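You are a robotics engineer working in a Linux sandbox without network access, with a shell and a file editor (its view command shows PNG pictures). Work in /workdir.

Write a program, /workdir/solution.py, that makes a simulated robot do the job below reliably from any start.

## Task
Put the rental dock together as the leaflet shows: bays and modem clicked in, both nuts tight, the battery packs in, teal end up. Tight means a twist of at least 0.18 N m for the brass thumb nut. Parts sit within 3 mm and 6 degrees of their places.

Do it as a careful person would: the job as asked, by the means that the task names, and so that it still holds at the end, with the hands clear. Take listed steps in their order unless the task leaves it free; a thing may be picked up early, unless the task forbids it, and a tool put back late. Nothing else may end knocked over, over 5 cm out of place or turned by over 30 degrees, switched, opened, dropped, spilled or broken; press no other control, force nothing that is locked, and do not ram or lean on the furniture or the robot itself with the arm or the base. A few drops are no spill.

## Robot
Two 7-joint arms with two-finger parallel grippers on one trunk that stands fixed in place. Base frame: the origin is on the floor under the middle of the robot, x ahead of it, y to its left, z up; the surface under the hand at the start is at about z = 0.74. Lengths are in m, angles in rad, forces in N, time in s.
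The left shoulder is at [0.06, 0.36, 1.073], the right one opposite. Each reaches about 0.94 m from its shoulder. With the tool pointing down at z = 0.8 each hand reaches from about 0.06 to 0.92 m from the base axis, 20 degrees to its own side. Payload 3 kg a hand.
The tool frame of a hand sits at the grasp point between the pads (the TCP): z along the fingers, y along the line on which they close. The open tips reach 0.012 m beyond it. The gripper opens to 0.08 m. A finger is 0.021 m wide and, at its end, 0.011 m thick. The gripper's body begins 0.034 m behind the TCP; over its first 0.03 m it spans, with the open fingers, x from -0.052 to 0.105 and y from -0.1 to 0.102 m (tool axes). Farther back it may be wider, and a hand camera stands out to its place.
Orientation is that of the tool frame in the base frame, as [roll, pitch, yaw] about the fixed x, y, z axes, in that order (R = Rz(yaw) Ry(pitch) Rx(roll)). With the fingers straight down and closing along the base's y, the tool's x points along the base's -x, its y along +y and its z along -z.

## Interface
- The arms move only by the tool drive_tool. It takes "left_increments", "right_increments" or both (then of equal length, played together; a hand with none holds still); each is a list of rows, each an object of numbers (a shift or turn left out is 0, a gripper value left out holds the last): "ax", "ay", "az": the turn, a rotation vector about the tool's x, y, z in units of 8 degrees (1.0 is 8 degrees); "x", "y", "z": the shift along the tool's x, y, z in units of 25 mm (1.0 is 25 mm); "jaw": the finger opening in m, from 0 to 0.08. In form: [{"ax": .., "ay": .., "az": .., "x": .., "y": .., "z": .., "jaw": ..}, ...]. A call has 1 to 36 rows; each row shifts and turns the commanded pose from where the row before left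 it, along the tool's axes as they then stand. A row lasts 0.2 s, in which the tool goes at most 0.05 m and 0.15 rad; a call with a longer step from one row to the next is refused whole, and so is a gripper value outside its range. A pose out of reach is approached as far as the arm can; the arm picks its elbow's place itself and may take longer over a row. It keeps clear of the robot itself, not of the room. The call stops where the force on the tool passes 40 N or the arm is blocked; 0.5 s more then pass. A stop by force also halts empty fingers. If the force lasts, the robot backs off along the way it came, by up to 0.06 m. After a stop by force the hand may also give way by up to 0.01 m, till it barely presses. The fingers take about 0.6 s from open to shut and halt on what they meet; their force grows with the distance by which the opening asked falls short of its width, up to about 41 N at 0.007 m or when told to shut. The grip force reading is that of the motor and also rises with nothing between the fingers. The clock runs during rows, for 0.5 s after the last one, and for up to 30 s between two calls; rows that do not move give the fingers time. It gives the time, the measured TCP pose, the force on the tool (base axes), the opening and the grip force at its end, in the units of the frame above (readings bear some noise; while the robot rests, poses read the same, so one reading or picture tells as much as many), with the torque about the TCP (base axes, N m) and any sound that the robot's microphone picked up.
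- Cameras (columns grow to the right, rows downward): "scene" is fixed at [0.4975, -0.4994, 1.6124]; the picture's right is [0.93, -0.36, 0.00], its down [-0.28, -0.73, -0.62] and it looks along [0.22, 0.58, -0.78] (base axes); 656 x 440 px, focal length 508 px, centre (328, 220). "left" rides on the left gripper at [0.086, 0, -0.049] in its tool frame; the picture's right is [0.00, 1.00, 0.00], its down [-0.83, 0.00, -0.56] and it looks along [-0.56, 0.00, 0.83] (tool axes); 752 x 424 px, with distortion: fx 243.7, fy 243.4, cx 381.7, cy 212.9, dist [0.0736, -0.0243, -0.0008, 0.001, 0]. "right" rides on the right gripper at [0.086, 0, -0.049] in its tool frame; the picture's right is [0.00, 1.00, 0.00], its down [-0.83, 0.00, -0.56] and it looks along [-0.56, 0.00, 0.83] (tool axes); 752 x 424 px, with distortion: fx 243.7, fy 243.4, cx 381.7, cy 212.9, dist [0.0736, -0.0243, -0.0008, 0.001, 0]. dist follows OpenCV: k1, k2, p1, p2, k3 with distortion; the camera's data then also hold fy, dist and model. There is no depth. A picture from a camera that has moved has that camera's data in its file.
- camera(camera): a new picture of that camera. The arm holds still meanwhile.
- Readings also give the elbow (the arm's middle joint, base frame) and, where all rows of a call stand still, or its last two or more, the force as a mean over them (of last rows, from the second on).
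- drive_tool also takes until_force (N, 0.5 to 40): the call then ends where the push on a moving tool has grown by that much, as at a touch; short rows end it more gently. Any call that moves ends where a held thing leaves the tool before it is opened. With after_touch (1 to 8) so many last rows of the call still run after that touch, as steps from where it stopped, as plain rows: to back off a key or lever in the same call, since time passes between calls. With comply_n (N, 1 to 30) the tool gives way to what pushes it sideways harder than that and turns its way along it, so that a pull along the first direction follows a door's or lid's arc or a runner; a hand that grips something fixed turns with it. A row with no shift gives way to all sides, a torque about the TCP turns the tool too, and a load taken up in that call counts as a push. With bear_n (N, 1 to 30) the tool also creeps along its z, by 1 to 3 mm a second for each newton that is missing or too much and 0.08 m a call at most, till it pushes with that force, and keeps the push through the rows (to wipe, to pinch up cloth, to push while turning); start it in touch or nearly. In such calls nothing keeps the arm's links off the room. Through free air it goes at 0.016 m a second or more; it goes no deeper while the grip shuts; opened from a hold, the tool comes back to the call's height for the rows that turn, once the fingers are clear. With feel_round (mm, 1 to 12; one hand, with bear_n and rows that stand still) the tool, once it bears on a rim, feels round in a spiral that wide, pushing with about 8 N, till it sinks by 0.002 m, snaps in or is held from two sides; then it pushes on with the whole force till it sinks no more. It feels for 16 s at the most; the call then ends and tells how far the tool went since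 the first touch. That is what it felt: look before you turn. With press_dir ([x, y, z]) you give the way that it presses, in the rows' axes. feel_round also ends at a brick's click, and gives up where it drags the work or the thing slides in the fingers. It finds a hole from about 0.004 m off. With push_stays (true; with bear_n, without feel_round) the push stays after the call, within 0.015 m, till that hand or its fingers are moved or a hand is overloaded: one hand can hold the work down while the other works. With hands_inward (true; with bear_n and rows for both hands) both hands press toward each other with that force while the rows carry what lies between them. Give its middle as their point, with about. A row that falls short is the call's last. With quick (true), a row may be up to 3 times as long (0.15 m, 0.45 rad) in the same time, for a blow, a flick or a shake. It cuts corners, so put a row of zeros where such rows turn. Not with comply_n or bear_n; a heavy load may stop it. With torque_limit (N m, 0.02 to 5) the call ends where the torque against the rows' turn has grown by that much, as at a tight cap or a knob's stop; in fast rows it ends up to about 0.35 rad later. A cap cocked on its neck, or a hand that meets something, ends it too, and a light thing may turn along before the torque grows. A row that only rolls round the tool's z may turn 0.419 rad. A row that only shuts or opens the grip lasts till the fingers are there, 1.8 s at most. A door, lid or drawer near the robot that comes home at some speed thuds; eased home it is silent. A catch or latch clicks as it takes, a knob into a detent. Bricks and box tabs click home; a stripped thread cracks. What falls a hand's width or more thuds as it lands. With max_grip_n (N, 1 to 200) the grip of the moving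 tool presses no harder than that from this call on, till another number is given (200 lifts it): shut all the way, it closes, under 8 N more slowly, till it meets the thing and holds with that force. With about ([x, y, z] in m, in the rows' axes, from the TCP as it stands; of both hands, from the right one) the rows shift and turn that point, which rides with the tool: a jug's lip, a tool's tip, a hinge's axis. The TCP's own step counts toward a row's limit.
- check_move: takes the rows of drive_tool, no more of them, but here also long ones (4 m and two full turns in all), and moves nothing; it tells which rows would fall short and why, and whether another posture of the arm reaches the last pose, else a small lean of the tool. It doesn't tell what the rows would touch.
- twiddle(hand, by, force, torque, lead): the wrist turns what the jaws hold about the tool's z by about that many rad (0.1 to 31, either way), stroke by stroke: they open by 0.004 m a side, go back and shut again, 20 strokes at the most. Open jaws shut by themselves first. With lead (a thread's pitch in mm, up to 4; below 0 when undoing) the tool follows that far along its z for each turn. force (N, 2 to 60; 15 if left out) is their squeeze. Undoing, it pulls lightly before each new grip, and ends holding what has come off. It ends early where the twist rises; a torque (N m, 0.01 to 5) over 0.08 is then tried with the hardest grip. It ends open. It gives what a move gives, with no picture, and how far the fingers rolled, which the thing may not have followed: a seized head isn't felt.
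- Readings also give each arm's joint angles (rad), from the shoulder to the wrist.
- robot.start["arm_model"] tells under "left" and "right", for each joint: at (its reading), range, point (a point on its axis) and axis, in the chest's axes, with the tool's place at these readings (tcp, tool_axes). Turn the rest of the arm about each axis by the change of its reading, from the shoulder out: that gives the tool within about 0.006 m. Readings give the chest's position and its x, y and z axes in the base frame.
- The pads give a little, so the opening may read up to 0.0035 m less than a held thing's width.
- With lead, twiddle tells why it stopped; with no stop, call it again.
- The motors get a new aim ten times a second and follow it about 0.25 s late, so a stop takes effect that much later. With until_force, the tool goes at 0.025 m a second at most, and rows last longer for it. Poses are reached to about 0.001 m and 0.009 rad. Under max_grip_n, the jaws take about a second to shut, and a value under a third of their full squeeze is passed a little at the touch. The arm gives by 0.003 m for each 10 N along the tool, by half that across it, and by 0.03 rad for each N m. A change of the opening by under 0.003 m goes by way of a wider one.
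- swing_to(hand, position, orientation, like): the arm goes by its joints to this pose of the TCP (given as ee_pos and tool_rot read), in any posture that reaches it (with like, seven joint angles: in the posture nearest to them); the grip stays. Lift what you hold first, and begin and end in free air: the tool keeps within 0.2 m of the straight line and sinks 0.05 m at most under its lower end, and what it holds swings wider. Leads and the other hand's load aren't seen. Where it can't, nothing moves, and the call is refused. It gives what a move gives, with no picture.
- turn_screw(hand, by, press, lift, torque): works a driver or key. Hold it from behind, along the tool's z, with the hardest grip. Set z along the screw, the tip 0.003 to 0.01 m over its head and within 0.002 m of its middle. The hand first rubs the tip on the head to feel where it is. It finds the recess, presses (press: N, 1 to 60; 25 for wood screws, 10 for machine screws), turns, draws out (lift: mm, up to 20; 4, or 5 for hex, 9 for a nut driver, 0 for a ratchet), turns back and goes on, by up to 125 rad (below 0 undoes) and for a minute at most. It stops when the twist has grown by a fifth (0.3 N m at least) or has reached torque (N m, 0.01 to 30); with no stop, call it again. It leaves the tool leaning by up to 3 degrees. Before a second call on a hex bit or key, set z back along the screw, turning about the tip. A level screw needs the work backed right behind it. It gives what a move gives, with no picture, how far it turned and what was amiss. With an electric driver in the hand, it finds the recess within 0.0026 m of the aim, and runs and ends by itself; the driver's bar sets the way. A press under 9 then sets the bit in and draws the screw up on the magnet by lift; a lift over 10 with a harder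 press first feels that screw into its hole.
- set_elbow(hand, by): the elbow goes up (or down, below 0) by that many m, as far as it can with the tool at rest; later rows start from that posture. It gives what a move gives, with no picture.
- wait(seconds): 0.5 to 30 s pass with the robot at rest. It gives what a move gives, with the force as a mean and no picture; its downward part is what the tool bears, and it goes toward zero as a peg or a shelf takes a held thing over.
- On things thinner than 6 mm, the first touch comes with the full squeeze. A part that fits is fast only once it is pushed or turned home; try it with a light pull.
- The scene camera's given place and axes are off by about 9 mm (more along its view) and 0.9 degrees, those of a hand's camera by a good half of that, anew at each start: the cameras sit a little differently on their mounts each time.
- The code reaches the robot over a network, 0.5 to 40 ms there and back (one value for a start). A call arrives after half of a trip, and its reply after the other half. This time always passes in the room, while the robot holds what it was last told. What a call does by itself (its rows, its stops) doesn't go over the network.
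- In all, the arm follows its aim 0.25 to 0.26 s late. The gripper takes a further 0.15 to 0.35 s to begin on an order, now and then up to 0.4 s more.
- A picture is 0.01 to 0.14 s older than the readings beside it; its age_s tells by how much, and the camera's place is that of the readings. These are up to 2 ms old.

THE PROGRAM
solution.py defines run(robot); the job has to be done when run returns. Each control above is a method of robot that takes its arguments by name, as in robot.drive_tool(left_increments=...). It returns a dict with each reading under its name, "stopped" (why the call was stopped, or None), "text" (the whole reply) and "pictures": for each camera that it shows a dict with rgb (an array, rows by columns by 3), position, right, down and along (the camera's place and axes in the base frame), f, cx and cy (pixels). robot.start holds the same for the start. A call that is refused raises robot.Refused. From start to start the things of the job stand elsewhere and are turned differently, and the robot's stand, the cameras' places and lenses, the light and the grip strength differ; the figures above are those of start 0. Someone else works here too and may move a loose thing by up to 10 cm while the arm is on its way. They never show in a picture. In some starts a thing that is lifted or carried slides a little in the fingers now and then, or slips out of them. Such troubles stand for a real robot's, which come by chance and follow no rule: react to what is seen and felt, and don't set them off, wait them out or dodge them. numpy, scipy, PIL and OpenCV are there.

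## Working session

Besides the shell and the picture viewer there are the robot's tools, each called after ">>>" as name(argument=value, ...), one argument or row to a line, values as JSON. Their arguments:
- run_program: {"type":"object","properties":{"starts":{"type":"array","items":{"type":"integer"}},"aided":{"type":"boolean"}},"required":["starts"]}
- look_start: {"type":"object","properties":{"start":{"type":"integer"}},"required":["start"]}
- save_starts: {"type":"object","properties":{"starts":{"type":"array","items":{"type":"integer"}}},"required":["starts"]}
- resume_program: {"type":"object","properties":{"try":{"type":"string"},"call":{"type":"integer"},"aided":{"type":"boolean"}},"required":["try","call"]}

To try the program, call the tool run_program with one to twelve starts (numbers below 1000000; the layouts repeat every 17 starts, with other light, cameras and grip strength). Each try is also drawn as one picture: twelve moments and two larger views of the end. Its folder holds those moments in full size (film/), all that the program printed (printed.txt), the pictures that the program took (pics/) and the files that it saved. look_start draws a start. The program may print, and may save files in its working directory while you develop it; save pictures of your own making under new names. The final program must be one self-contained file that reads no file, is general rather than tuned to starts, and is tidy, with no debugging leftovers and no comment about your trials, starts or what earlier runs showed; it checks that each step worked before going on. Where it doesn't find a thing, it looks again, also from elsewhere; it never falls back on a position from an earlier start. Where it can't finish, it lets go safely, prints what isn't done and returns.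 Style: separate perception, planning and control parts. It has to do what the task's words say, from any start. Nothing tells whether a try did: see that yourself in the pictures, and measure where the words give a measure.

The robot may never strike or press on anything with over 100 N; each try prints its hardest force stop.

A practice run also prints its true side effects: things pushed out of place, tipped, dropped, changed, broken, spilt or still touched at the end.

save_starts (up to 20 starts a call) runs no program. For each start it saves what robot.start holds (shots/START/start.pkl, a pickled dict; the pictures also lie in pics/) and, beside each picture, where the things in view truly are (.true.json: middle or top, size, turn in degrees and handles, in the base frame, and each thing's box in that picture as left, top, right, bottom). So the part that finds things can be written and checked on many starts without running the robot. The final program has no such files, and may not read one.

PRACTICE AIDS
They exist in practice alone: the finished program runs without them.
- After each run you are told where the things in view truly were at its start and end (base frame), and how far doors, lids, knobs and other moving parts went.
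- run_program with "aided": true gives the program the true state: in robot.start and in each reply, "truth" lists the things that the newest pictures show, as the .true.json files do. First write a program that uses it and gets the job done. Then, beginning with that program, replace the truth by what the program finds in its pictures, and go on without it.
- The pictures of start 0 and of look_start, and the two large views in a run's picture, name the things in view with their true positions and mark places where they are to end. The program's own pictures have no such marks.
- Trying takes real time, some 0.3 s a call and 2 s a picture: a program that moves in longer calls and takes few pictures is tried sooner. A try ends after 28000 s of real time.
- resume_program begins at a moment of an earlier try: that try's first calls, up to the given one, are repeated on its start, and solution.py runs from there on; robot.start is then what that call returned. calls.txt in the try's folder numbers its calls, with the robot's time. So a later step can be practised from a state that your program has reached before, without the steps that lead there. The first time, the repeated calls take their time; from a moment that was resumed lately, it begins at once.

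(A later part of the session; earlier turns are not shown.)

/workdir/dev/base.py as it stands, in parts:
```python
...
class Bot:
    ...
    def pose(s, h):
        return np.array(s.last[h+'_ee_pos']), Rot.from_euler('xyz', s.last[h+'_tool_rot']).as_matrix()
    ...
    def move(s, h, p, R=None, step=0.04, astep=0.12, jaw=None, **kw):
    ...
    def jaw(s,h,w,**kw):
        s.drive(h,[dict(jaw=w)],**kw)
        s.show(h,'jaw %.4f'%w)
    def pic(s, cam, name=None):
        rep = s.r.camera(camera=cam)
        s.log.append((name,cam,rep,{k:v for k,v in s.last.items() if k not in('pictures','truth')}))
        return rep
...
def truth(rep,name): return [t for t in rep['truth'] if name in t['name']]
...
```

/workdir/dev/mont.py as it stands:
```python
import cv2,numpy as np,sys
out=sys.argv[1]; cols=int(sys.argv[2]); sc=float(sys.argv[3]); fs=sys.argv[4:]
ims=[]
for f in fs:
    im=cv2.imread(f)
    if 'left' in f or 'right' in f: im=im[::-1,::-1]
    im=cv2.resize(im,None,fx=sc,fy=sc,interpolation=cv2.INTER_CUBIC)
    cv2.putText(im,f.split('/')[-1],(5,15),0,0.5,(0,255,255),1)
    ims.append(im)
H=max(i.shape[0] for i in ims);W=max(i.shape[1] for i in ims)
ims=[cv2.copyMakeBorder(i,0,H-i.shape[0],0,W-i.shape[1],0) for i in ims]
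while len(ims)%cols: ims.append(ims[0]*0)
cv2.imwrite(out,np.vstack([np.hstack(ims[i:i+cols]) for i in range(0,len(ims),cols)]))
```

View /workdir/tmp/a.png

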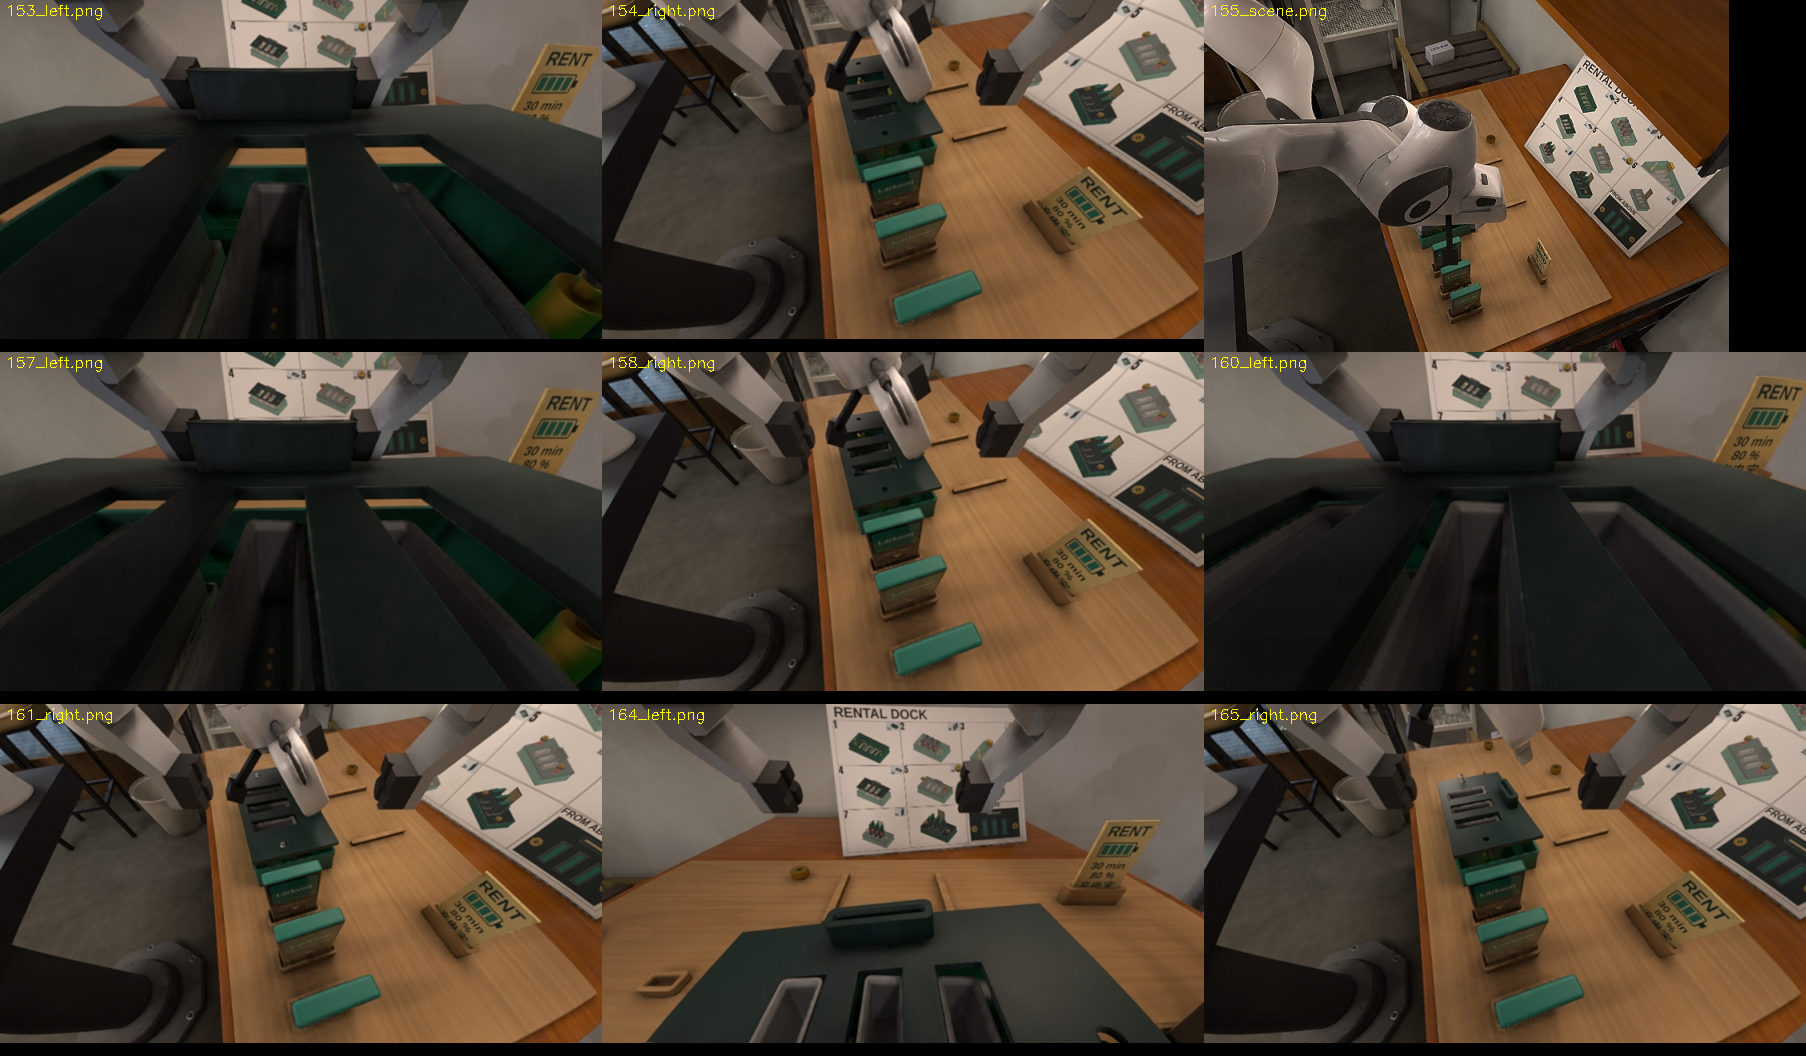

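```bash
cd /workdir; sed -n '40,60p' runs/008_start0/calls.txt | paste -sd'|'; cat > dev/e9.py <<'E'
def tt(b,tag):
    print(tag,b.last['clock'],[(t['centre'],t['yaw'],t['tilt'],t['foot_top_z']) for t in truth(b.last,'bay') if abs(t['centre'][1]-0.06)<0.01],[l for l in b.last['text'].split('\n') if 'heard' in l])
def run(robot):
    b=Bot(robot)
    h='left'
    b.pic(h)
    for i in range(2):
        b.last=robot.wait(seconds=0.5); tt(b,'held')
    b.jaw(h,0.03); tt(b,'open')
    for i in range(4):
        b.last=robot.wait(seconds=0.5); tt(b,'open')
    b.move(h,b.pose(h)[0]+[0,0,0.05],step=0.01); tt(b,'up'); b.pic(h)
    for i in range(10):
        b.last=robot.wait(seconds=3); tt(b,'up')
    b.pic(h)
E
cat dev/base.py dev/e9.py > solution.py
```

```text
40 60.7 s drive_tool|41 61.8 s drive_tool|42 63.3 s drive_tool|43 66.4 s drive_tool|44 67.8 s drive_tool|45 68.5 s drive_tool|46 73.8 s drive_tool|47 75.2 s drive_tool|48 76.7 s drive_tool|49 79.2 s drive_tool|50 80.7 s drive_tool|51 81.4 s drive_tool|52 83.0 s drive_tool|53 84.6 s drive_tool|54 86.9 s drive_tool|55 88.2 s drive_tool|56 88.9 s drive_tool|57 89.6 s drive_tool|58 90.3 s drive_tool|59 95.8 s drive_tool|60 97.2 s drive_tool
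```

```bash
cd /workdir && ls && ls dev runs && cat dev/base.py && cat dev/e9.py
```

```text
dev
pics
runs
shots
solution.py
start0
summ.py
tmp
dev:
ba.py
base.py
e1.py
e2.py
e3.py
e4.py
e5.py
e6.py
e7.py
e8.py
e9.py
last.sh
meas.py
mont.py
ortho.py

runs:
002_start1
003_start0
004_start0
005_start0
006_start0
007_start0
008_start0
009_start0
010_start0
import numpy as np, cv2, pickle, json, time
from scipy.spatial.transform import Rotation as Rot
np.set_printoptions(suppress=True, linewidth=200)

def down(yaw=0.0, lean=0.0, lean_dir=0.0):
    R = Rot.from_euler('z', yaw).as_matrix() @ np.diag([-1., 1., -1.])
    ax = np.array([np.sin(lean_dir), -np.cos(lean_dir), 0])
    return Rot.from_rotvec(ax*lean).as_matrix() @ R

class Bot:
    def __init__(s, robot):
        s.r = robot; s.last = robot.start; s.log=[]
        s.cmd={h:s.pose(h) for h in ('left','right')}
    def pose(s, h):
        return np.array(s.last[h+'_ee_pos']), Rot.from_euler('xyz', s.last[h+'_tool_rot']).as_matrix()
    def sync(s,h): s.cmd[h]=s.pose(h)
    def rows(s, h, p, R, step=0.04, astep=0.12, jaw=None):
        p0, R0 = s.pose(h)
        if R is None: R = R0
        rv = Rot.from_matrix(R0.T@R).as_rotvec()
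        n = int(max(1, np.ceil(np.linalg.norm(p-p0)/step), np.ceil(np.linalg.norm(rv)/astep)))
        rows=[]
        for i in range(n):
            Ri = R0@Rot.from_rotvec(rv*i/n).as_matrix()
            d = Ri.T@(p-p0)/n/0.025
            a = rv/n/np.radians(8)
            row=dict(x=d[0],y=d[1],z=d[2],ax=a[0],ay=a[1],az=a[2])
            if jaw is not None: row['jaw']=jaw
            rows.append({k:float(v) for k,v in row.items()})
        s.cmd[h]=(p,R)
        return rows
    def drive(s, h, rows, **kw):
        s.last = s.r.drive_tool(**{h+'_increments':rows}, **kw)
        if s.last['stopped'] or 'bear_n' in kw or 'comply_n' in kw: s.sync(h)
        return s.last
    def show(s,h,tag=''):
        p,R=s.pose(h)
        extra=[l for l in s.last['text'].split('\n') if not l.startswith(('left','right','chest','clock','stops so','stopped in'))]
        print(tag,h,np.round(p,4),s.last[h+'_tool_rot'],(s.last['stopped'] or '').split(';')[0][:110],'F',s.last[h+'_wrist_force'],'T',s.last[h+'_ft_torque'],'w',s.last[h+'_width'],s.last[h+'_grasp_force'],'t',s.last['clock'],extra)
    def move(s, h, p, R=None, step=0.04, astep=0.12, jaw=None, **kw):
        p=np.array(p,float)
        if R is None: R=s.cmd[h][1]
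        rows=s.rows(h,p,R,step,astep,jaw)
        for i in range(0,len(rows),36):
            s.drive(h, rows[i:i+36], **kw)
            if s.last['stopped']: break
        p1,R1=s.pose(h)
        extra=[l for l in s.last['text'].split('\n') if not l.startswith(('left','right','chest','clock','stops so','stopped in'))]
        if kw.pop('q',0)==0 and (s.last['stopped'] and 'until_force' not in kw) or extra or np.linalg.norm(s.last[h+'_wrist_force'])>2.5: print('move',h,np.round(p,4),'err',np.round((p1-p)*1e3,1),np.round(np.degrees(Rot.from_matrix(R1@R.T).as_rotvec()),2),(s.last['stopped'] or '').split(';')[0][:110],'F',s.last[h+'_wrist_force'],'w',s.last[h+'_width'],'t',s.last['clock'],extra or '')
        return s.last
    def jaw(s,h,w,**kw):
        s.drive(h,[dict(jaw=w)],**kw)
        s.show(h,'jaw %.4f'%w)
    def pic(s, cam, name=None):
        rep = s.r.camera(camera=cam)
        s.log.append((name,cam,rep,{k:v for k,v in s.last.items() if k not in('pictures','truth')}))
        return rep
    def save(s,name='log.pkl'):
        pickle.dump(s.log,open(name,'wb'))
CAM=np.array([0.086,0,-0.049]); AL=np.array([-0.56,0,0.828])
def view(target,dist,yaw,tilt,roll=0):
    # camera axis tilt from vertical (forward +), at yaw
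    R=down(yaw,tilt-0.595,yaw)
    R=Rot.from_rotvec(np.array([np.cos(yaw),np.sin(yaw),0])*roll).as_matrix()@R
    c=np.array(target)-R@AL*dist
    return c-R@CAM,R
def fine(b,h,p,R=None,n=3,tol=0.0005,**kw):
    p=np.array(p,float)
    if R is None: R=b.cmd[h][1]
    b.move(h,p,R,**kw)
    for i in range(n):
        p1,R1=b.pose(h)
        e=p-p1
        if np.linalg.norm(e[:2])<tol: break
        if b.last['stopped']: break
        b.move(h,p,R)
def truth(rep,name): return [t for t in rep['truth'] if name in t['name']]
def wrap(a,per=np.pi): return (a+per/2)%per-per/2
UP=np.array([0,0,1.])
def press(b,h,f,d=0.03,tag='',step=0.001):
    b.move(h,b.pose(h)[0]-[0,0,d],step=step,until_force=f); b.show(h,'PRESS '+tag)
def tr(b,h,*names):
    r=b.pic(h); print([(t['name'][-6:],t['centre'],t['yaw'],t['tilt']) for n in names for t in truth(r,n)]); return r
def tt(b,tag):
    print(tag,b.last['clock'],[(t['centre'],t['yaw'],t['tilt'],t['foot_top_z']) for t in truth(b.last,'bay') if abs(t['centre'][1]-0.06)<0.01],[l for l in b.last['text'].split('\n') if 'heard' in l])
def run(robot):
    b=Bot(robot)
    h='left'
    b.pic(h)
    for i in range(2):
        b.last=robot.wait(seconds=0.5); tt(b,'held')
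    b.jaw(h,0.03); tt(b,'open')
    for i in range(4):
        b.last=robot.wait(seconds=0.5); tt(b,'open')
    b.move(h,b.pose(h)[0]+[0,0,0.05],step=0.01); tt(b,'up'); b.pic(h)
    for i in range(10):
        b.last=robot.wait(seconds=3); tt(b,'up')
    b.pic(h)
```

>>> resume_program(
  try="runs/008_start0",
  call=46,
  aided=true,
)

```text
start 0: the program ran to its end; ended at 118 s after 21 calls; force stops 0; side effects: none; picture: runs/011_start0/film.png
truly, at the start (base frame, m): dock cover middle [0.82, 0.06, 0.771], turned -90.0 degrees; rent sign middle [0.815, -0.2, 0.803], turned -90.0 degrees; slim battery pack middle [0.625, -0.12, 0.808], turned -90.0 degrees; slim battery pack middle [0.625, -0.175, 0.808], turned -90.0 degrees; slim battery pack middle [0.625, -0.23, 0.808], turned -90.0 degrees; charging bay middle [0.607, 0.225, 0.773], turned -66.0 degrees; charging bay middle [0.794, 0.343, 0.773], turned -175.0 degrees; charging bay middle [0.594, 0.43, 0.773], turned 150.0 degrees; modem plug middle [0.556, -0.028, 0.763], turned 30.0 degrees; brass thumb nut middle [0.88, 0.21, 0.756], turned -152.0 degrees; brass thumb nut middle [0.752, 0.389, 0.756], turned 79.0 degrees; rental dock case middle [0.65, 0.06, 0.783], turned -90.0 degrees; rental dock board middle [0.735, 0.06, 0.758], turned -90.0 degrees
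truly, at the end (base frame, m): dock cover middle [0.82, 0.06, 0.771], turned -90.0 degrees; rent sign middle [0.815, -0.2, 0.803], turned -90.0 degrees; slim battery pack middle [0.626, -0.12, 0.808], turned -90.0 degrees; slim battery pack middle [0.625, -0.175, 0.808], turned -90.0 degrees; slim battery pack middle [0.625, -0.23, 0.808], turned -90.0 degrees; charging bay middle [0.635, 0.015, 0.785], turned -90.0 degrees; charging bay middle [0.635, 0.059, 0.786], turned -90.0 degrees; modem plug middle [0.556, -0.028, 0.763], turned 31.0 degrees; brass thumb nut middle [0.88, 0.21, 0.756], turned -151.0 degrees; brass thumb nut middle [0.752, 0.389, 0.756], turned 80.0 degrees; rental dock case middle [0.65, 0.06, 0.783], turned -90.0 degrees; rental dock board middle [0.735, 0.06, 0.758], turned -90.0 degrees
held 75.3 [([0.635, 0.06, 0.785], -90.0, 0, [0.76, 0.81])] []
held 76.3 [([0.635, 0.06, 0.785], -90.0, 0, [0.76, 0.81])] []
jaw 0.0300 left [0.6357 0.06   0.8084] [-3.14, -0.005, -3.14]  F [-0.4, -1.4, -0.2] T [-0.01, 0.0, 0.01] w 0.0302 0.1 t 77.5 []
open 77.5 [([0.635, 0.059, 0.786], -90.0, 4, [0.76, 0.811])] []
open 78.5 [([0.635, 0.059, 0.786], -90.0, 4, [0.76, 0.811])] []
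open 79.5 [([0.635, 0.059, 0.786], -90.0, 4, [0.76, 0.811])] []
open 80.5 [([0.635, 0.059, 0.786], -90.0, 4, [0.76, 0.811])] []
open 81.5 [([0.635, 0.059, 0.786], -90.0, 4, [0.76, 0.811])] []
up 83.2 [([0.635, 0.059, 0.786], -90.0, 4, [0.76, 0.811])] []
up 86.8 [([0.635, 0.059, 0.786], -90.0, 4, [0.76, 0.811])] []
up 90.3 [([0.635, 0.059, 0.786], -90.0, 4, [0.76, 0.811])] []
up 93.8 [([0.635, 0.059, 0.786], -90.0, 4, [0.76, 0.811])] []
up 97.3 [([0.635, 0.059, 0.786], -90.0, 4, [0.76, 0.811])] []
up 100.8 [([0.635, 0.059, 0.786], -90.0, 4, [0.76, 0.811])] []
up 104.3 [([0.635, 0.059, 0.786], -90.0, 4, [0.76, 0.811])] []
up 107.8 [([0.635, 0.059, 0.786], -90.0, 4, [0.76, 0.811])] []
up 111.3 [([0.635, 0.059, 0.786], -90.0, 4, [0.76, 0.811])] []
up 114.8 [([0.635, 0.059, 0.786], -90.0, 4, [0.76, 0.811])] []
up 118.4 [([0.635, 0.059, 0.786], -90.0, 4, [0.76, 0.811])] []
```

```bash
cd /workdir && cat runs/008_start0/printed.txt | cut -c1-330; echo ------; cat runs/006_start0/printed.txt | cut -c1-330; sed -n 30,50p runs/008_start0/calls.txt | cut -c1-250
```

```text
jaw 0.0000 left [ 0.5554 -0.0273  0.7963] [-3.136, 0.002, -3.112]  F [-1.7, 0.8, 1.1] T [-0.05, -0.02, -0.05] w 0.0003 32.1 t 13.6 []
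PRESS  left [0.671  0.3197 0.7601] [3.136, -0.005, -1.572] stopped in row 28 (left hand): the force on the tool changed by as much as was asked F [0.0, 0.9, 1.0] T [0.02, 0.05, 0.0] w 0.0003 31.5 t 27.5 []
jaw 0.0400 left [0.671  0.3197 0.7602] [3.136, -0.005, -1.572]  F [-0.1, -0.5, 0.4] T [-0.01, 0.01, -0.01] w 0.04 0.0 t 28.8 []
[('m plug', [0.556, -0.028, 0.763], 31.0, 0)]
jaw 0.0000 left [0.6065 0.2245 0.7978] [3.14, 0.004, -2.723]  F [0.0, -0.5, 0.7] T [0.01, -0.04, 0.02] w 0.0223 41.3 t 42.1 []
above left [0.6354 0.0147 0.821 ] [-3.136, -0.001, 3.141]  F [0.0, 0.4, 0.3] T [-0.02, 0.0, 0.05] w 0.0222 40.8 t 47.3 []
move left [0.6354 0.0147 0.791 ] err [-0.4 -0.1 18.6] [-0.02 -0.17 -0.03] stopped in row 24 (left hand): the force on the tool changed by as much as was asked F [-0.8, 0.9, 0.7] w 0.0222 t 52.6 ['heard: snap']
PRESS off 0.0498 left [0.635  0.0146 0.8096] [3.142, 0.003, 3.141] stopped in row 24 (left hand): the force on the tool changed by as much as was asked F [-0.8, 0.9, 0.7] T [0.04, 0.09, 0.04] w 0.0222 41.3 t 52.6 ['heard: snap']
jaw 0.0340 left [0.6351 0.015  0.8089] [3.142, 0.003, 3.141]  F [-0.2, -0.1, -0.6] T [-0.04, 0.0, 0.02] w 0.0341 0.0 t 53.7 []
jaw 0.0000 left [0.7939 0.3433 0.7975] [3.138, -0.004, 1.66]  F [0.7, -0.2, 0.3] T [-0.01, 0.0, 0.01] w 0.0225 40.5 t 61.8 []
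above left [0.6353 0.0603 0.8205] [3.14, 0.0, -3.136]  F [-0.1, 0.1, -1.1] T [0.03, 0.01, -0.02] w 0.0225 41.0 t 68.5 []
move left [0.6353 0.0603 0.7905] err [-0.3 -0.5 19. ] [0.09 0.11 0.32] stopped in row 24 (left hand): the force on the tool changed by as much as was asked F [-0.1, -1.0, 0.7] w 0.0225 t 73.8 ['heard: snap']
PRESS off 0.0495 left [0.635  0.0598 0.8095] [3.14, -0.002, -3.136] stopped in row 24 (left hand): the force on the tool changed by as much as was asked F [-0.1, -1.0, 0.7] T [0.0, -0.11, 0.06] w 0.0225 41.0 t 73.8 ['heard: snap']
jaw 0.0340 left [0.6354 0.06   0.8086] [3.14, -0.002, -3.136]  F [0.2, 0.0, 0.1] T [0.03, 0.01, -0.01] w 0.0342 0.0 t 75.2 []
jaw 0.0000 left [0.5937 0.4301 0.7965] [3.141, 0.002, -2.096]  F [0.2, -0.1, -0.3] T [0.01, 0.04, 0.01] w 0.0227 40.4 t 83.0 []
above left [0.6349 0.1059 0.8196] [-3.138, -0.007, 3.14]  F [-0.5, 0.6, 0.4] T [0.04, 0.03, -0.01] w 0.0227 40.3 t 90.3 []
move left [0.6349 0.1059 0.7896] err [ 0.2 -0.8 18.6] [-0.03 -0.11 -0.02] stopped in row 25 (left hand): the force on the tool changed by as much as was asked F [1.0, 0.2, 1.5] w 0.0227 t 95.8 ['heard: snap']
PRESS off 0.0485 left [0.6351 0.1051 0.8082] [-3.141, 0.002, -3.142] stopped in row 25 (left hand): the force on the tool changed by as much as was asked F [1.0, 0.2, 1.5] T [0.07, 0.15, -0.07] w 0.0227 41.5 t 95.8 ['heard: snap']
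jaw 0.0340 left [0.6343 0.1051 0.8075] [-3.141, 0.002, -3.142]  F [0.5, -0.7, 0.2] T [0.03, 0.01, -0.03] w 0.0345 0.1 t 97.2 []
[('m plug', [0.556, -0.028, 0.763], 31.0, 0), ('k case', [0.651, 0.06, 0.783], -90.0, 0), ('ng bay', [0.636, 0.015, 0.785], -90.0, 0), ('ng bay', [0.636, 0.061, 0.786], -90.0, 3), ('ng bay', [0.635, 0.105, 0.785], 90.0, 0)]
move left [ 0.556 -0.028  0.779] err [29.  79.8 26.7] [ 1.26 -1.17 13.18] stopped in row 18 (left hand): the force on the tool passed its limit at 44 N (the readings are from after the F [-0.1, 4.9, 1.7] w 0.0458 t 104.6 
jaw 0.0000 left [0.5845 0.0513 0.8061] [3.124, -0.007, 2.333]  F [-1.8, 1.0, 2.0] T [-0.02, -0.03, 0.03] w 0.0 30.2 t 106.0 []
above left [0.6943 0.1298 0.829 ] [3.141, 0.002, 3.14]  F [0.0, 0.4, 0.5] T [0.02, -0.01, -0.02] w 0.0 30.9 t 111.5 []
PRESS off 0.0581 left [0.6942 0.1296 0.8061] [3.141, 0.0, 3.14] stopped in row 27 (left hand): the force on the tool changed by as much as was asked F [-0.7, 0.1, 0.3] T [-0.01, 0.03, 0.04] w 0.0 31.0 t 117.5 []
move left [0.6942 0.1296 0.7761] err [ 0.3  0.4 29.9] [-0.   -0.11  0.  ] stopped in row 13 (left hand): the force on the tool changed by as much as was asked F [-0.5, 0.5, 3.8] w 0.0 t 120.5 
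PRESS  left [0.6945 0.13   0.806 ] [3.141, 0.002, 3.14] stopped in row 13 (left hand): the force on the tool changed by as much as was asked F [-0.5, 0.5, 3.8] T [0.0, 0.03, 0.0] w 0.0 30.3 t 120.5 []
jaw 0.0380 left [0.6943 0.1299 0.8056] [3.141, 0.002, 3.14]  F [0.2, 0.0, 0.4] T [0.0, -0.04, 0.02] w 0.0381 0.0 t 121.7 []
[('m plug', [0.556, -0.029, 0.763], 30.0, 0), ('k case', [0.657, 0.011, 0.783], -88.0, 0)]
------
move right [ 0.6252 -0.3043  0.821 ] err [ 0.2 -0.2 22.3] [-0.04  0.21  0.37] stopped in row 9 (right hand): the force on the tool changed by as much as was asked F [-0.1, 0.0, 0.7] w 0.0003 t 6.4 
PROBE body y75 on pack right [ 0.6254 -0.3045  0.8433] [3.141, -0.002, -3.138] stopped in row 9 (right hand): the force on the tool changed by as much as was asked F [-0.1, 0.0, 0.7] T [0.04, -0.01, -0.02] w 0.0003 27.5 t 6.4 []
move right [ 0.625 -0.327  0.82 ] err [ 0.   0.3 13.8] [ 0.02 -0.   -0.32] stopped in row 18 (right hand): the force on the tool changed by as much as was asked F [0.0, -0.5, 0.0] w 0.0003 t 12.2 
PROBE body y97 on pack right [ 0.625  -0.3267  0.8338] [-3.142, 0.0, 3.136] stopped in row 18 (right hand): the force on the tool changed by as much as was asked F [0.0, -0.5, 0.0] T [0.03, -0.01, 0.01] w 0.0003 28.4 t 12.2 []
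move right [ 0.7201 -0.2286  0.7998] err [-0.7 -0.3 19.3] [ 0.04 -0.4   0.16] stopped in row 34 (right hand): the force on the tool changed by as much as was asked F [-0.3, -0.4, 0.3] w 0.0003 t 24.7 
PROBE camera on pack right [ 0.7194 -0.2289  0.8191] [-3.142, 0.003, -3.14] stopped in row 34 (right hand): the force on the tool changed by as much as was asked F [-0.3, -0.4, 0.3] T [-0.02, -0.01, -0.02] w 0.0003 28.5 t 24.7 []
move right [ 0.5544 -0.231   0.7889] err [ 0.6  0.3 40.7] [-0.07  0.25 -0.25] stopped in row 22 (right hand): the force on the tool changed by as much as was asked F [-0.5, -0.6, 0.2] w 0.0003 t 35.3 
PROBE back box on pack right [ 0.555  -0.2307  0.8296] [3.14, -0.002, 3.136] stopped in row 22 (right hand): the force on the tool changed by as much as was asked F [-0.5, -0.6, 0.2] T [0.02, -0.02, -0.01] w 0.0003 28.7 t 35.3 []
jaw 0.0000 left [0.6066 0.2247 0.796 ] [3.14, 0.01, -2.723]  F [0.7, -0.4, -0.4] T [0.02, 0.02, 0.02] w 0.0225 40.5 t 45.4 []
above left [0.6354 0.0152 0.8182] [3.138, 0.0, -3.14]  F [-0.2, 0.4, -1.1] T [-0.01, -0.01, 0.01] w 0.0225 40.6 t 50.0 []
bear 0.7599 left [0.6349 0.0148 0.8079] [3.138, 0.003, -3.14]  F [-7.7, 1.8, 16.2] T [0.09, 0.03, 0.0] w 0.0225 41.3 t 51.3 ['heard: snap']
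jaw 0.0340 left [0.6348 0.0149 0.8079] [3.14, 0.005, -3.14]  F [-0.4, 0.5, -0.2] T [0.02, 0.03, 0.01] w 0.0344 0.0 t 53.2 []
move left [0.635 0.015 0.89 ] err [ 1.5  0.7 -9.2] [-0.11 -0.   -0.  ]  F [0.6, -0.8, -0.3] w 0.0344 t 54.7 
[([0.635, 0.015, 0.785], -90.0), ([0.794, 0.343, 0.773], -175.0), ([0.594, 0.43, 0.773], 150.0), ([0.65, 0.06, 0.783], -90.0)]
move left [0.794 0.343 0.88 ] err [ 2.3  0.  -9.7] [-0.42  0.17 -0.46]  F [0.1, 0.3, 0.4] w 0.0452 t 57.9 
move left [0.794 0.343 0.796] err [  1.6   0.3 -10.1] [-0.28 -0.06 -0.23]  F [0.2, -0.2, 0.3] w 0.0452 t 59.4 
move left [0.7927 0.3428 0.8041] err [  1.5   0.8 -11.4] [-0.03  0.29 -0.36]  F [0.1, -0.5, -0.2] w 0.0452 t 60.1 
move left [0.7926 0.3423 0.8067] err [ 1.8  0.7 -9.9] [-0.15 -0.11  0.07]  F [-0.2, -0.4, -0.6] w 0.0452 t 60.8 
jaw 0.0000 left [0.7939 0.3433 0.796 ] [3.138, 0.0, 1.662]  F [0.5, -0.2, 0.5] T [0.01, 0.02, 0.0] w 0.0224 40.7 t 62.4 []
move left [0.794 0.343 0.89 ] err [ 1.9  0.3 -9.8] [-0.17  0.12 -0.1 ]  F [-0.5, -0.1, 0.1] w 0.0224 t 63.9 
move left [0.635 0.06  0.89 ] err [ 0.1  0.2 -9.1] [-0.09  0.4  -0.61]  F [0.0, 0.3, 0.1] w 0.0224 t 67.2 
move left [0.635 0.06  0.819] err [ 0.3  0.4 -5.5] [-0.09  0.29 -0.21]  F [-1.0, 0.2, 4.6] w 0.0224 t 68.6 
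above left [0.6353 0.0604 0.8135] [-3.14, -0.005, 3.138]  F [-1.0, 0.2, 4.6] T [0.02, 0.04, 0.02] w 0.0224 41.1 t 68.6 []
bear 0.7601 left [0.6353 0.0601 0.8081] [3.14, -0.002, 3.14]  F [-10.3, 5.0, 23.2] T [0.16, 0.1, -0.01] w 0.0224 41.5 t 69.9 ['heard: snap']
jaw 0.0340 left [0.6352 0.0601 0.8082] [3.14, 0.0, 3.14]  F [0.4, -0.8, 0.4] T [0.01, 0.02, 0.01] w 0.0344 0.2 t 71.8 []
move left [0.635 0.06  0.89 ] err [ -0.7   1.2 -12.1] [-0.   -0.11  0.  ]  F [-0.1, 0.2, 0.8] w 0.0344 t 73.4 
[([0.635, 0.015, 0.785], -90.0), ([0.635, 0.06, 0.785], -90.0), ([0.594, 0.43, 0.773], 150.0), ([0.65, 0.06, 0.783], -90.0)]
move left [0.594 0.43  0.88 ] err [  1.8   0.8 -13.8] [-0.2  -0.12 -0.09]  F [0.7, -1.0, -0.3] w 0.0456 t 75.9 
move left [0.594 0.43  0.796] err [  1.2   0.6 -11.7] [-0.14 -0.02 -0.09]  F [-0.3, -0.4, 0.3] w 0.0456 t 77.4 
move left [0.593  0.4295 0.8054] err [  1.3   1.5 -12.8] [-0.26 -0.04 -0.28]  F [-0.4, 0.6, -0.3] w 0.0456 t 78.1 
move left [0.5928 0.4287 0.8081] err [  1.1   1.6 -13.1] [-0.28 -0.11 -0.45]  F [-0.3, -0.7, 0.6] w 0.0456 t 78.8 
jaw 0.0000 left [0.5939 0.4304 0.7949] [-3.14, -0.002, -2.091]  F [-0.5, 0.1, 0.1] T [0.01, 0.04, -0.03] w 0.0223 40.2 t 80.6 []
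move left [0.594 0.43  0.89 ] err [  0.2   1.4 -11.6] [-0.28 -0.11 -0.04]  F [-1.0, 0.2, -0.3] w 0.0223 t 82.3 
move left [0.635 0.105 0.89 ] err [  1.1   1.3 -10.3] [-0.21  0.   -0.21]  F [0.0, 0.8, -0.1] w 0.0223 t 84.6 
move left [0.635  0.105  0.8179] err [ 0.7  0.7 -6.8] [-0.21  0.11 -0.21]  F [-6.2, 1.9, 11.9] w 0.0223 t 85.9 
move left [0.6344 0.1044 0.8233] err [  1.2   1.3 -12.2] [-0.37  0.09 -0.37]  F [0.1, 0.5, 0.3] w 0.0223 t 86.7 
move left [0.634  0.1039 0.8288] err [  0.7   1.3 -11.7] [-0.42 -0.2  -0.01]  F [0.8, 0.4, 0.4] w 0.0223 t 87.4 
above left [0.6347 0.1052 0.8171] [-3.14, 0.005, -3.136]  F [0.8, 0.4, 0.4] T [0.0, 0.02, 0.04] w 0.0223 41.3 t 87.4 []
bear 0.7600 left [0.6348 0.1056 0.8069] [-3.141, -0.002, -3.136]  F [-6.5, 4.5, 18.4] T [0.18, 0.31, -0.03] w 0.0223 40.6 t 88.7 ['heard: snap']
jaw 0.0340 left [0.6347 0.1057 0.8069] [-3.14, 0.0, -3.136]  F [0.5, -0.1, -0.6] T [-0.03, -0.02, -0.02] w 0.0344 0.1 t 90.8 []
move left [0.635 0.105 0.89 ] err [ 0.3  0.2 -8.9] [-0.06 -0.11  0.  ]  F [0.7, 0.2, -0.5] w 0.0344 t 92.3 
[([0.635, 0.015, 0.785], -90.0), ([0.635, 0.061, 0.785], -90.0), ([0.635, 0.106, 0.785], 90.0), ([0.65, 0.061, 0.783], -90.0)]
move left [0.635 0.23  0.89 ] err [ 1.  -0.5 -7.3] [ 0.21 -0.17  0.09]  F [0.2, 0.5, -0.2] w 0.0003 t 93.7 
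move left [0.635 0.23  0.805] err [ 0.  -0.4 -7.4] [ 0.26 -0.17  0.21]  F [-0.5, 0.6, -0.4] w 0.0003 t 95.2 
move left [0.635 0.23  0.775] err [ 0.2 -0.3 18.9] [ 0.21 -0.17  0.21] stopped in row 6 (left hand): the force on the tool changed by as much as was asked F [-0.3, -0.4, 0.3] w 0.0003 t 96.9 
PROBE body y75 on stud left [0.6352 0.2297 0.7939] [3.138, 0.003, -3.138] stopped in row 6 (left hand): the force on the tool changed by as much as was asked F [-0.3, -0.4, 0.3] T [-0.04, 0.0, -0.01] w 0.0003 28.4 t 96.9 []
move left [ 0.556 -0.028  0.79 ] err [ 3.7 -7.7 32.7] [-6.02 -4.32 -1.2 ] stopped in row 6 (left hand): the force on the tool passed its limit at 46 N (the readings are from after the  F [0.0, -1.2, 1.0] w 0.0281 t 102.8 
move left [ 0.5567 -0.0295  0.7965] err [ 4.2 -8.7 27.9] [-4.03 -3.33 -1.14] stopped in row 1 (left hand): the force on the tool passed its limit at 44 N (the readings are from after the  F [-0.1, -1.0, 1.8] w 0.0281 t 103.7 
move left [ 0.557  -0.03    0.7969] err [ 4.6 -9.8 26.2] [-4.98 -3.72 -1.28] stopped in row 1 (left hand): the force on the tool passed its limit at 42 N (the readings are from after the  F [0.1, -2.3, 0.9] w 0.0281 t 104.6 
move left [ 0.5571 -0.0304  0.7966] err [ 5.1 -9.4 27.6] [-4.19 -3.36 -1.35] stopped in row 1 (left hand): the force on the tool passed its limit at 44 N (the readings are from after the  F [-0.4, -1.1, 0.5] w 0.0281 t 105.5 
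move left [ 0.556 -0.028  0.778] err [ 6.6 -9.4 47.1] [-4.84 -4.09 -1.55] stopped in row 2 (left hand): the force on the tool changed by as much as was asked F [-0.2, 0.8, -0.2] w 0.0281 t 106.5 
jaw 0.0000 left [ 0.5628 -0.0379  0.8259] [-3.042, 0.023, -2.644]  F [-0.2, 0.1, 1.9] T [-0.14, -0.09, 0.01] w 0.0001 31.7 t 107.6 []
move left [0.65 0.3  0.89] err [ 0.7 -2.1  3.4] [0.69 0.66 0.11]  F [0.3, 0.0, 0.0] w 0.0001 t 111.3 
 left [0.6482 0.3006 0.7725] [3.13, 0.012, -1.569]  F [0.4, -0.1, -0.5] T [0.01, -0.02, 0.01] w 0.0001 31.4 t 114.8 []
jaw 0.0400 left [0.6482 0.3006 0.7724] [3.13, 0.012, -1.569]  F [-0.1, -0.9, 0.2] T [-0.02, 0.0, 0.0] w 0.0401 0.1 t 115.9 []
30 42.1 s drive_tool
31 43.6 s drive_tool
32 45.3 s drive_tool
33 46.6 s drive_tool
34 47.3 s drive_tool
35 52.6 s drive_tool
36 53.7 s drive_tool
37 55.4 s drive_tool
38 58.5 s drive_tool
39 60.0 s drive_tool
40 60.7 s drive_tool
41 61.8 s drive_tool
42 63.3 s drive_tool
43 66.4 s drive_tool
44 67.8 s drive_tool
45 68.5 s drive_tool
46 73.8 s drive_tool
47 75.2 s drive_tool
48 76.7 s drive_tool
49 79.2 s drive_tool
50 80.7 s drive_tool
```

```bash
cd /workdir && ls runs/011_start0 runs/011_start0/pics && cat dev/last.sh && cat dev/e6.py && cat dev/e5.py
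```

```text
runs/011_start0:
calls.txt
film
film.png
pics
printed.txt
solution.py

runs/011_start0/pics:
060_left.json
060_left.png
070_left.json
070_left.png
086_left.json
086_left.png
R=$(ls -d runs/*|tail -1); echo $R; tail -1 $R/calls.txt; P=$R/pics; python3 dev/mont.py tmp/a.png 3 0.8 $(ls $P/*.png| tail -${1:-9})
def run(robot):
    b=Bot(robot)
    b.move('right',[0.45,-0.45,1.05],down())
    h='left'
    C=np.array([0.65,0.06,0])
    x,y=0.556,-0.028
    R=down(np.radians(2))
    b.move(h,[x,y,0.92],R,jaw=0.042)
    fine(b,h,[x,y,0.85],R,step=0.02)
    b.move(h,[x,y,0.776],R,step=0.004,until_force=3)
    b.pic(h)
    b.jaw(h,0); b.pic(h)
    b.move(h,[x,y,0.89],step=0.02); b.pic(h)
    b.move(h,[0.67,0.32,0.89],down(np.pi/2))
    fine(b,h,[0.67,0.32,0.785],down(np.pi/2),step=0.02)
    press(b,h,2); b.jaw(h,0.04); b.move(h,[0.67,0.32,0.85])
    b.move(h,[0.68,0.32,0.85],down(0,0.0)); tr(b,h,'modem'); b.move(h,[0.66,0.32,0.79],down(0,0.3)); b.pic(h)
    b.move(h,[0.66,0.32,0.88],down())
    for k,(x,y,yaw) in enumerate([(0.607,0.225,-66),(0.794,0.343,-175),(0.594,0.43,150)]):
        R=down(wrap(np.radians(yaw+90)))
        b.move(h,[x,y,0.88],R,jaw=0.045)
        fine(b,h,[x,y,0.798],R,step=0.02)
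        b.jaw(h,0)
        off=b.pose(h)[0]-[x,y,0.748]
        b.move(h,[x,y,0.89],step=0.02)
        t=C+[-0.015,(k-1)*0.045,0]
        b.move(h,t+[0,0,0.89],down())
        fine(b,h,t+[0,0,0.771+off[2]],down(),step=0.02); b.show(h,'above')
        press(b,h,25,tag='off %.4f'%off[2])
        b.jaw(h,0.034)
        b.move(h,t+[0,0,0.89],step=0.02)
    b.move(h,[0.67,0.32,0.89],down(),jaw=0.045)
    r=tr(b,h,'modem','case','bay')
    m=truth(r,'modem')[0]; x,y=m['centre'][:2]
    R=down(wrap(np.radians(m['yaw']+90)))
    fine(b,h,[x,y,0.779],R,step=0.02); b.pic(h); b.jaw(h,0); b.pic(h)
    off=b.pose(h)[0]-[x,y,0.748]
    b.move(h,[x,y,0.87],step=0.02); b.pic(h)
    t=C+[0.044,0.070,0]
    b.move(h,t+[0,0,0.87],down())
    fine(b,h,t+[0,0,0.771+off[2]],down(),step=0.02); b.pic(h); b.show(h,'above')
    press(b,h,5,tag='off %.4f'%off[2]);press(b,h,25)
    b.jaw(h,0.038); b.pic(h)
    b.move(h,t+[0,0,0.87],step=0.02); tr(b,h,'modem','case')
    b.save()
def run(robot):
    b=Bot(robot)
    b.move('right',[0.45,-0.45,1.05],down())
    h='left'
    C=np.array([0.65,0.06,0])
    # move bay away
    R=down(np.radians(24))
    b.move(h,[0.607,0.225,0.88],R,jaw=0.04); fine(b,h,[0.607,0.225,0.798],R,step=0.02); b.jaw(h,0)
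    b.move(h,[0.607,0.225,0.82]); b.move(h,[0.70,0.43,0.82],down()); b.move(h,[0.70,0.43,0.79],step=0.002,until_force=3); b.jaw(h,0.04); b.move(h,[0.7,0.43,0.88])
    S=np.array([0.635,0.155,0.819])
    b.move(h,[0.635,0.23,0.88],down(),jaw=0)
    out=[]
    for x,y in [(0,-20),(0,-25),(0,-29),(0,-35),(0,-50),(0,-65),(0,-85),(0,-92),(0,-100),(0,-107),(15,-60),(22,-60),(28,-60),(34,-60),(-22,-60),(-28,-60),(-34,-60),(22,-90),(28,-90),(-45,-40),(-45,-25),(-45,0),(-54,0),(-60,0),(50,0),(80,0),(92,0),(104,0),(112,0),(92,-18),(92,-24),(0,75),(0,92),(0,102)]:
        ang=np.arctan2(y,-x)  # direction of the stud in hand-forward frame
        yaw=wrap(-np.pi/2-ang,2*np.pi)
        if abs(x)<40 and y<0: yaw=0
        if y>50: yaw=np.pi*0.9
        R=down(yaw)
        p=S-R@np.array([x,y,0])*1e-3
        z0=0.822 if abs(y)<36 and abs(x)<20 else 0.80
        cur=b.pose(h)[0]; b.move(h,[cur[0],cur[1],0.85])
        cy=np.arctan2(*(-b.pose(h)[1][[1,0],0]))
        if abs(yaw-cy)>2: b.move(h,[p[0],p[1],0.85],down((yaw+cy)/2))
        b.move(h,[p[0],p[1],0.85],R)
        fine(b,h,[p[0],p[1],z0],R,n=1)
        b.move(h,[p[0],p[1],0.763],step=0.0015,until_force=3)
        print('PROBE',x,y,round((0.819-b.pose(h)[0][2])*1e3,1),bool(b.last['stopped']),b.last[h+'_ft_torque'])
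```

```bash
cd /workdir && cat > dev/e10.py <<'EOF'
def tt(b,tag):
    h='left'
    print(tag,b.last['clock'],[(t['centre'],t['yaw'],t['tilt'],t['foot_top_z']) for t in truth(b.last,'bay') if abs(t['centre'][1]-0.06)<0.01],[l for l in b.last['text'].split('\n') if 'heard' in l],b.last[h+'_ee_pos'],b.last[h+'_wrist_force'],b.last[h+'_ft_torque'],b.last[h+'_width'])
def run(robot):
    b=Bot(robot)
    h='left'
    r=b.pic(h); print([t for t in truth(r,'bay') if abs(t['centre'][1]-0.06)<0.01])
    p0=b.pose(h)[0]
    b.move(h,p0+[0,0,0.004],step=0.0005,until_force=5); tt(b,'pull')
    b.move(h,p0,step=0.001); tt(b,'back')
    for w in (0.0215,0.023,0.024,0.026,0.03):
        b.jaw(h,w); tt(b,'open %.4f'%w)
    b.jaw(h,0); tt(b,'regrip')
    b.jaw(h,0.03); tt(b,'open')
    b.jaw(h,0); tt(b,'regrip')
    b.move(h,p0-[0,0,0.02],step=0.001,until_force=35); tt(b,'press35')
    b.jaw(h,0.03); tt(b,'open')
    b.move(h,p0+[0,0,0.03],step=0.01); tt(b,'up'); b.pic(h)
    b.jaw(h,0.02)
    b.move(h,p0-[0,0,0.0],step=0.001,until_force=15); tt(b,'press top')
    b.move(h,p0+[0,0,0.03],step=0.01); tt(b,'up')
    b.jaw(h,0.0)
    b.move(h,p0+[0,0.025,0.03],step=0.01)
    b.move(h,p0+[0,0.025,0.005],step=0.01); tt(b,'side')
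    b.move(h,p0+[0,0.015,0.005],step=0.001,until_force=2); tt(b,'side push')
    b.move(h,p0+[0,0.025,0.005],step=0.01); tt(b,'side')
    b.move(h,p0+[0,0.025,0.03],step=0.01)
    b.move(h,p0+[0,-0.0225,0.03],step=0.01)
    b.move(h,p0+[0,-0.0225,0.012],step=0.002,until_force=2); tt(b,'side2')
    b.move(h,p0+[0,0,0.05],step=0.01); b.pic(h)
EOF
cat dev/base.py dev/e10.py > solution.py
```

```text
(no output)
```

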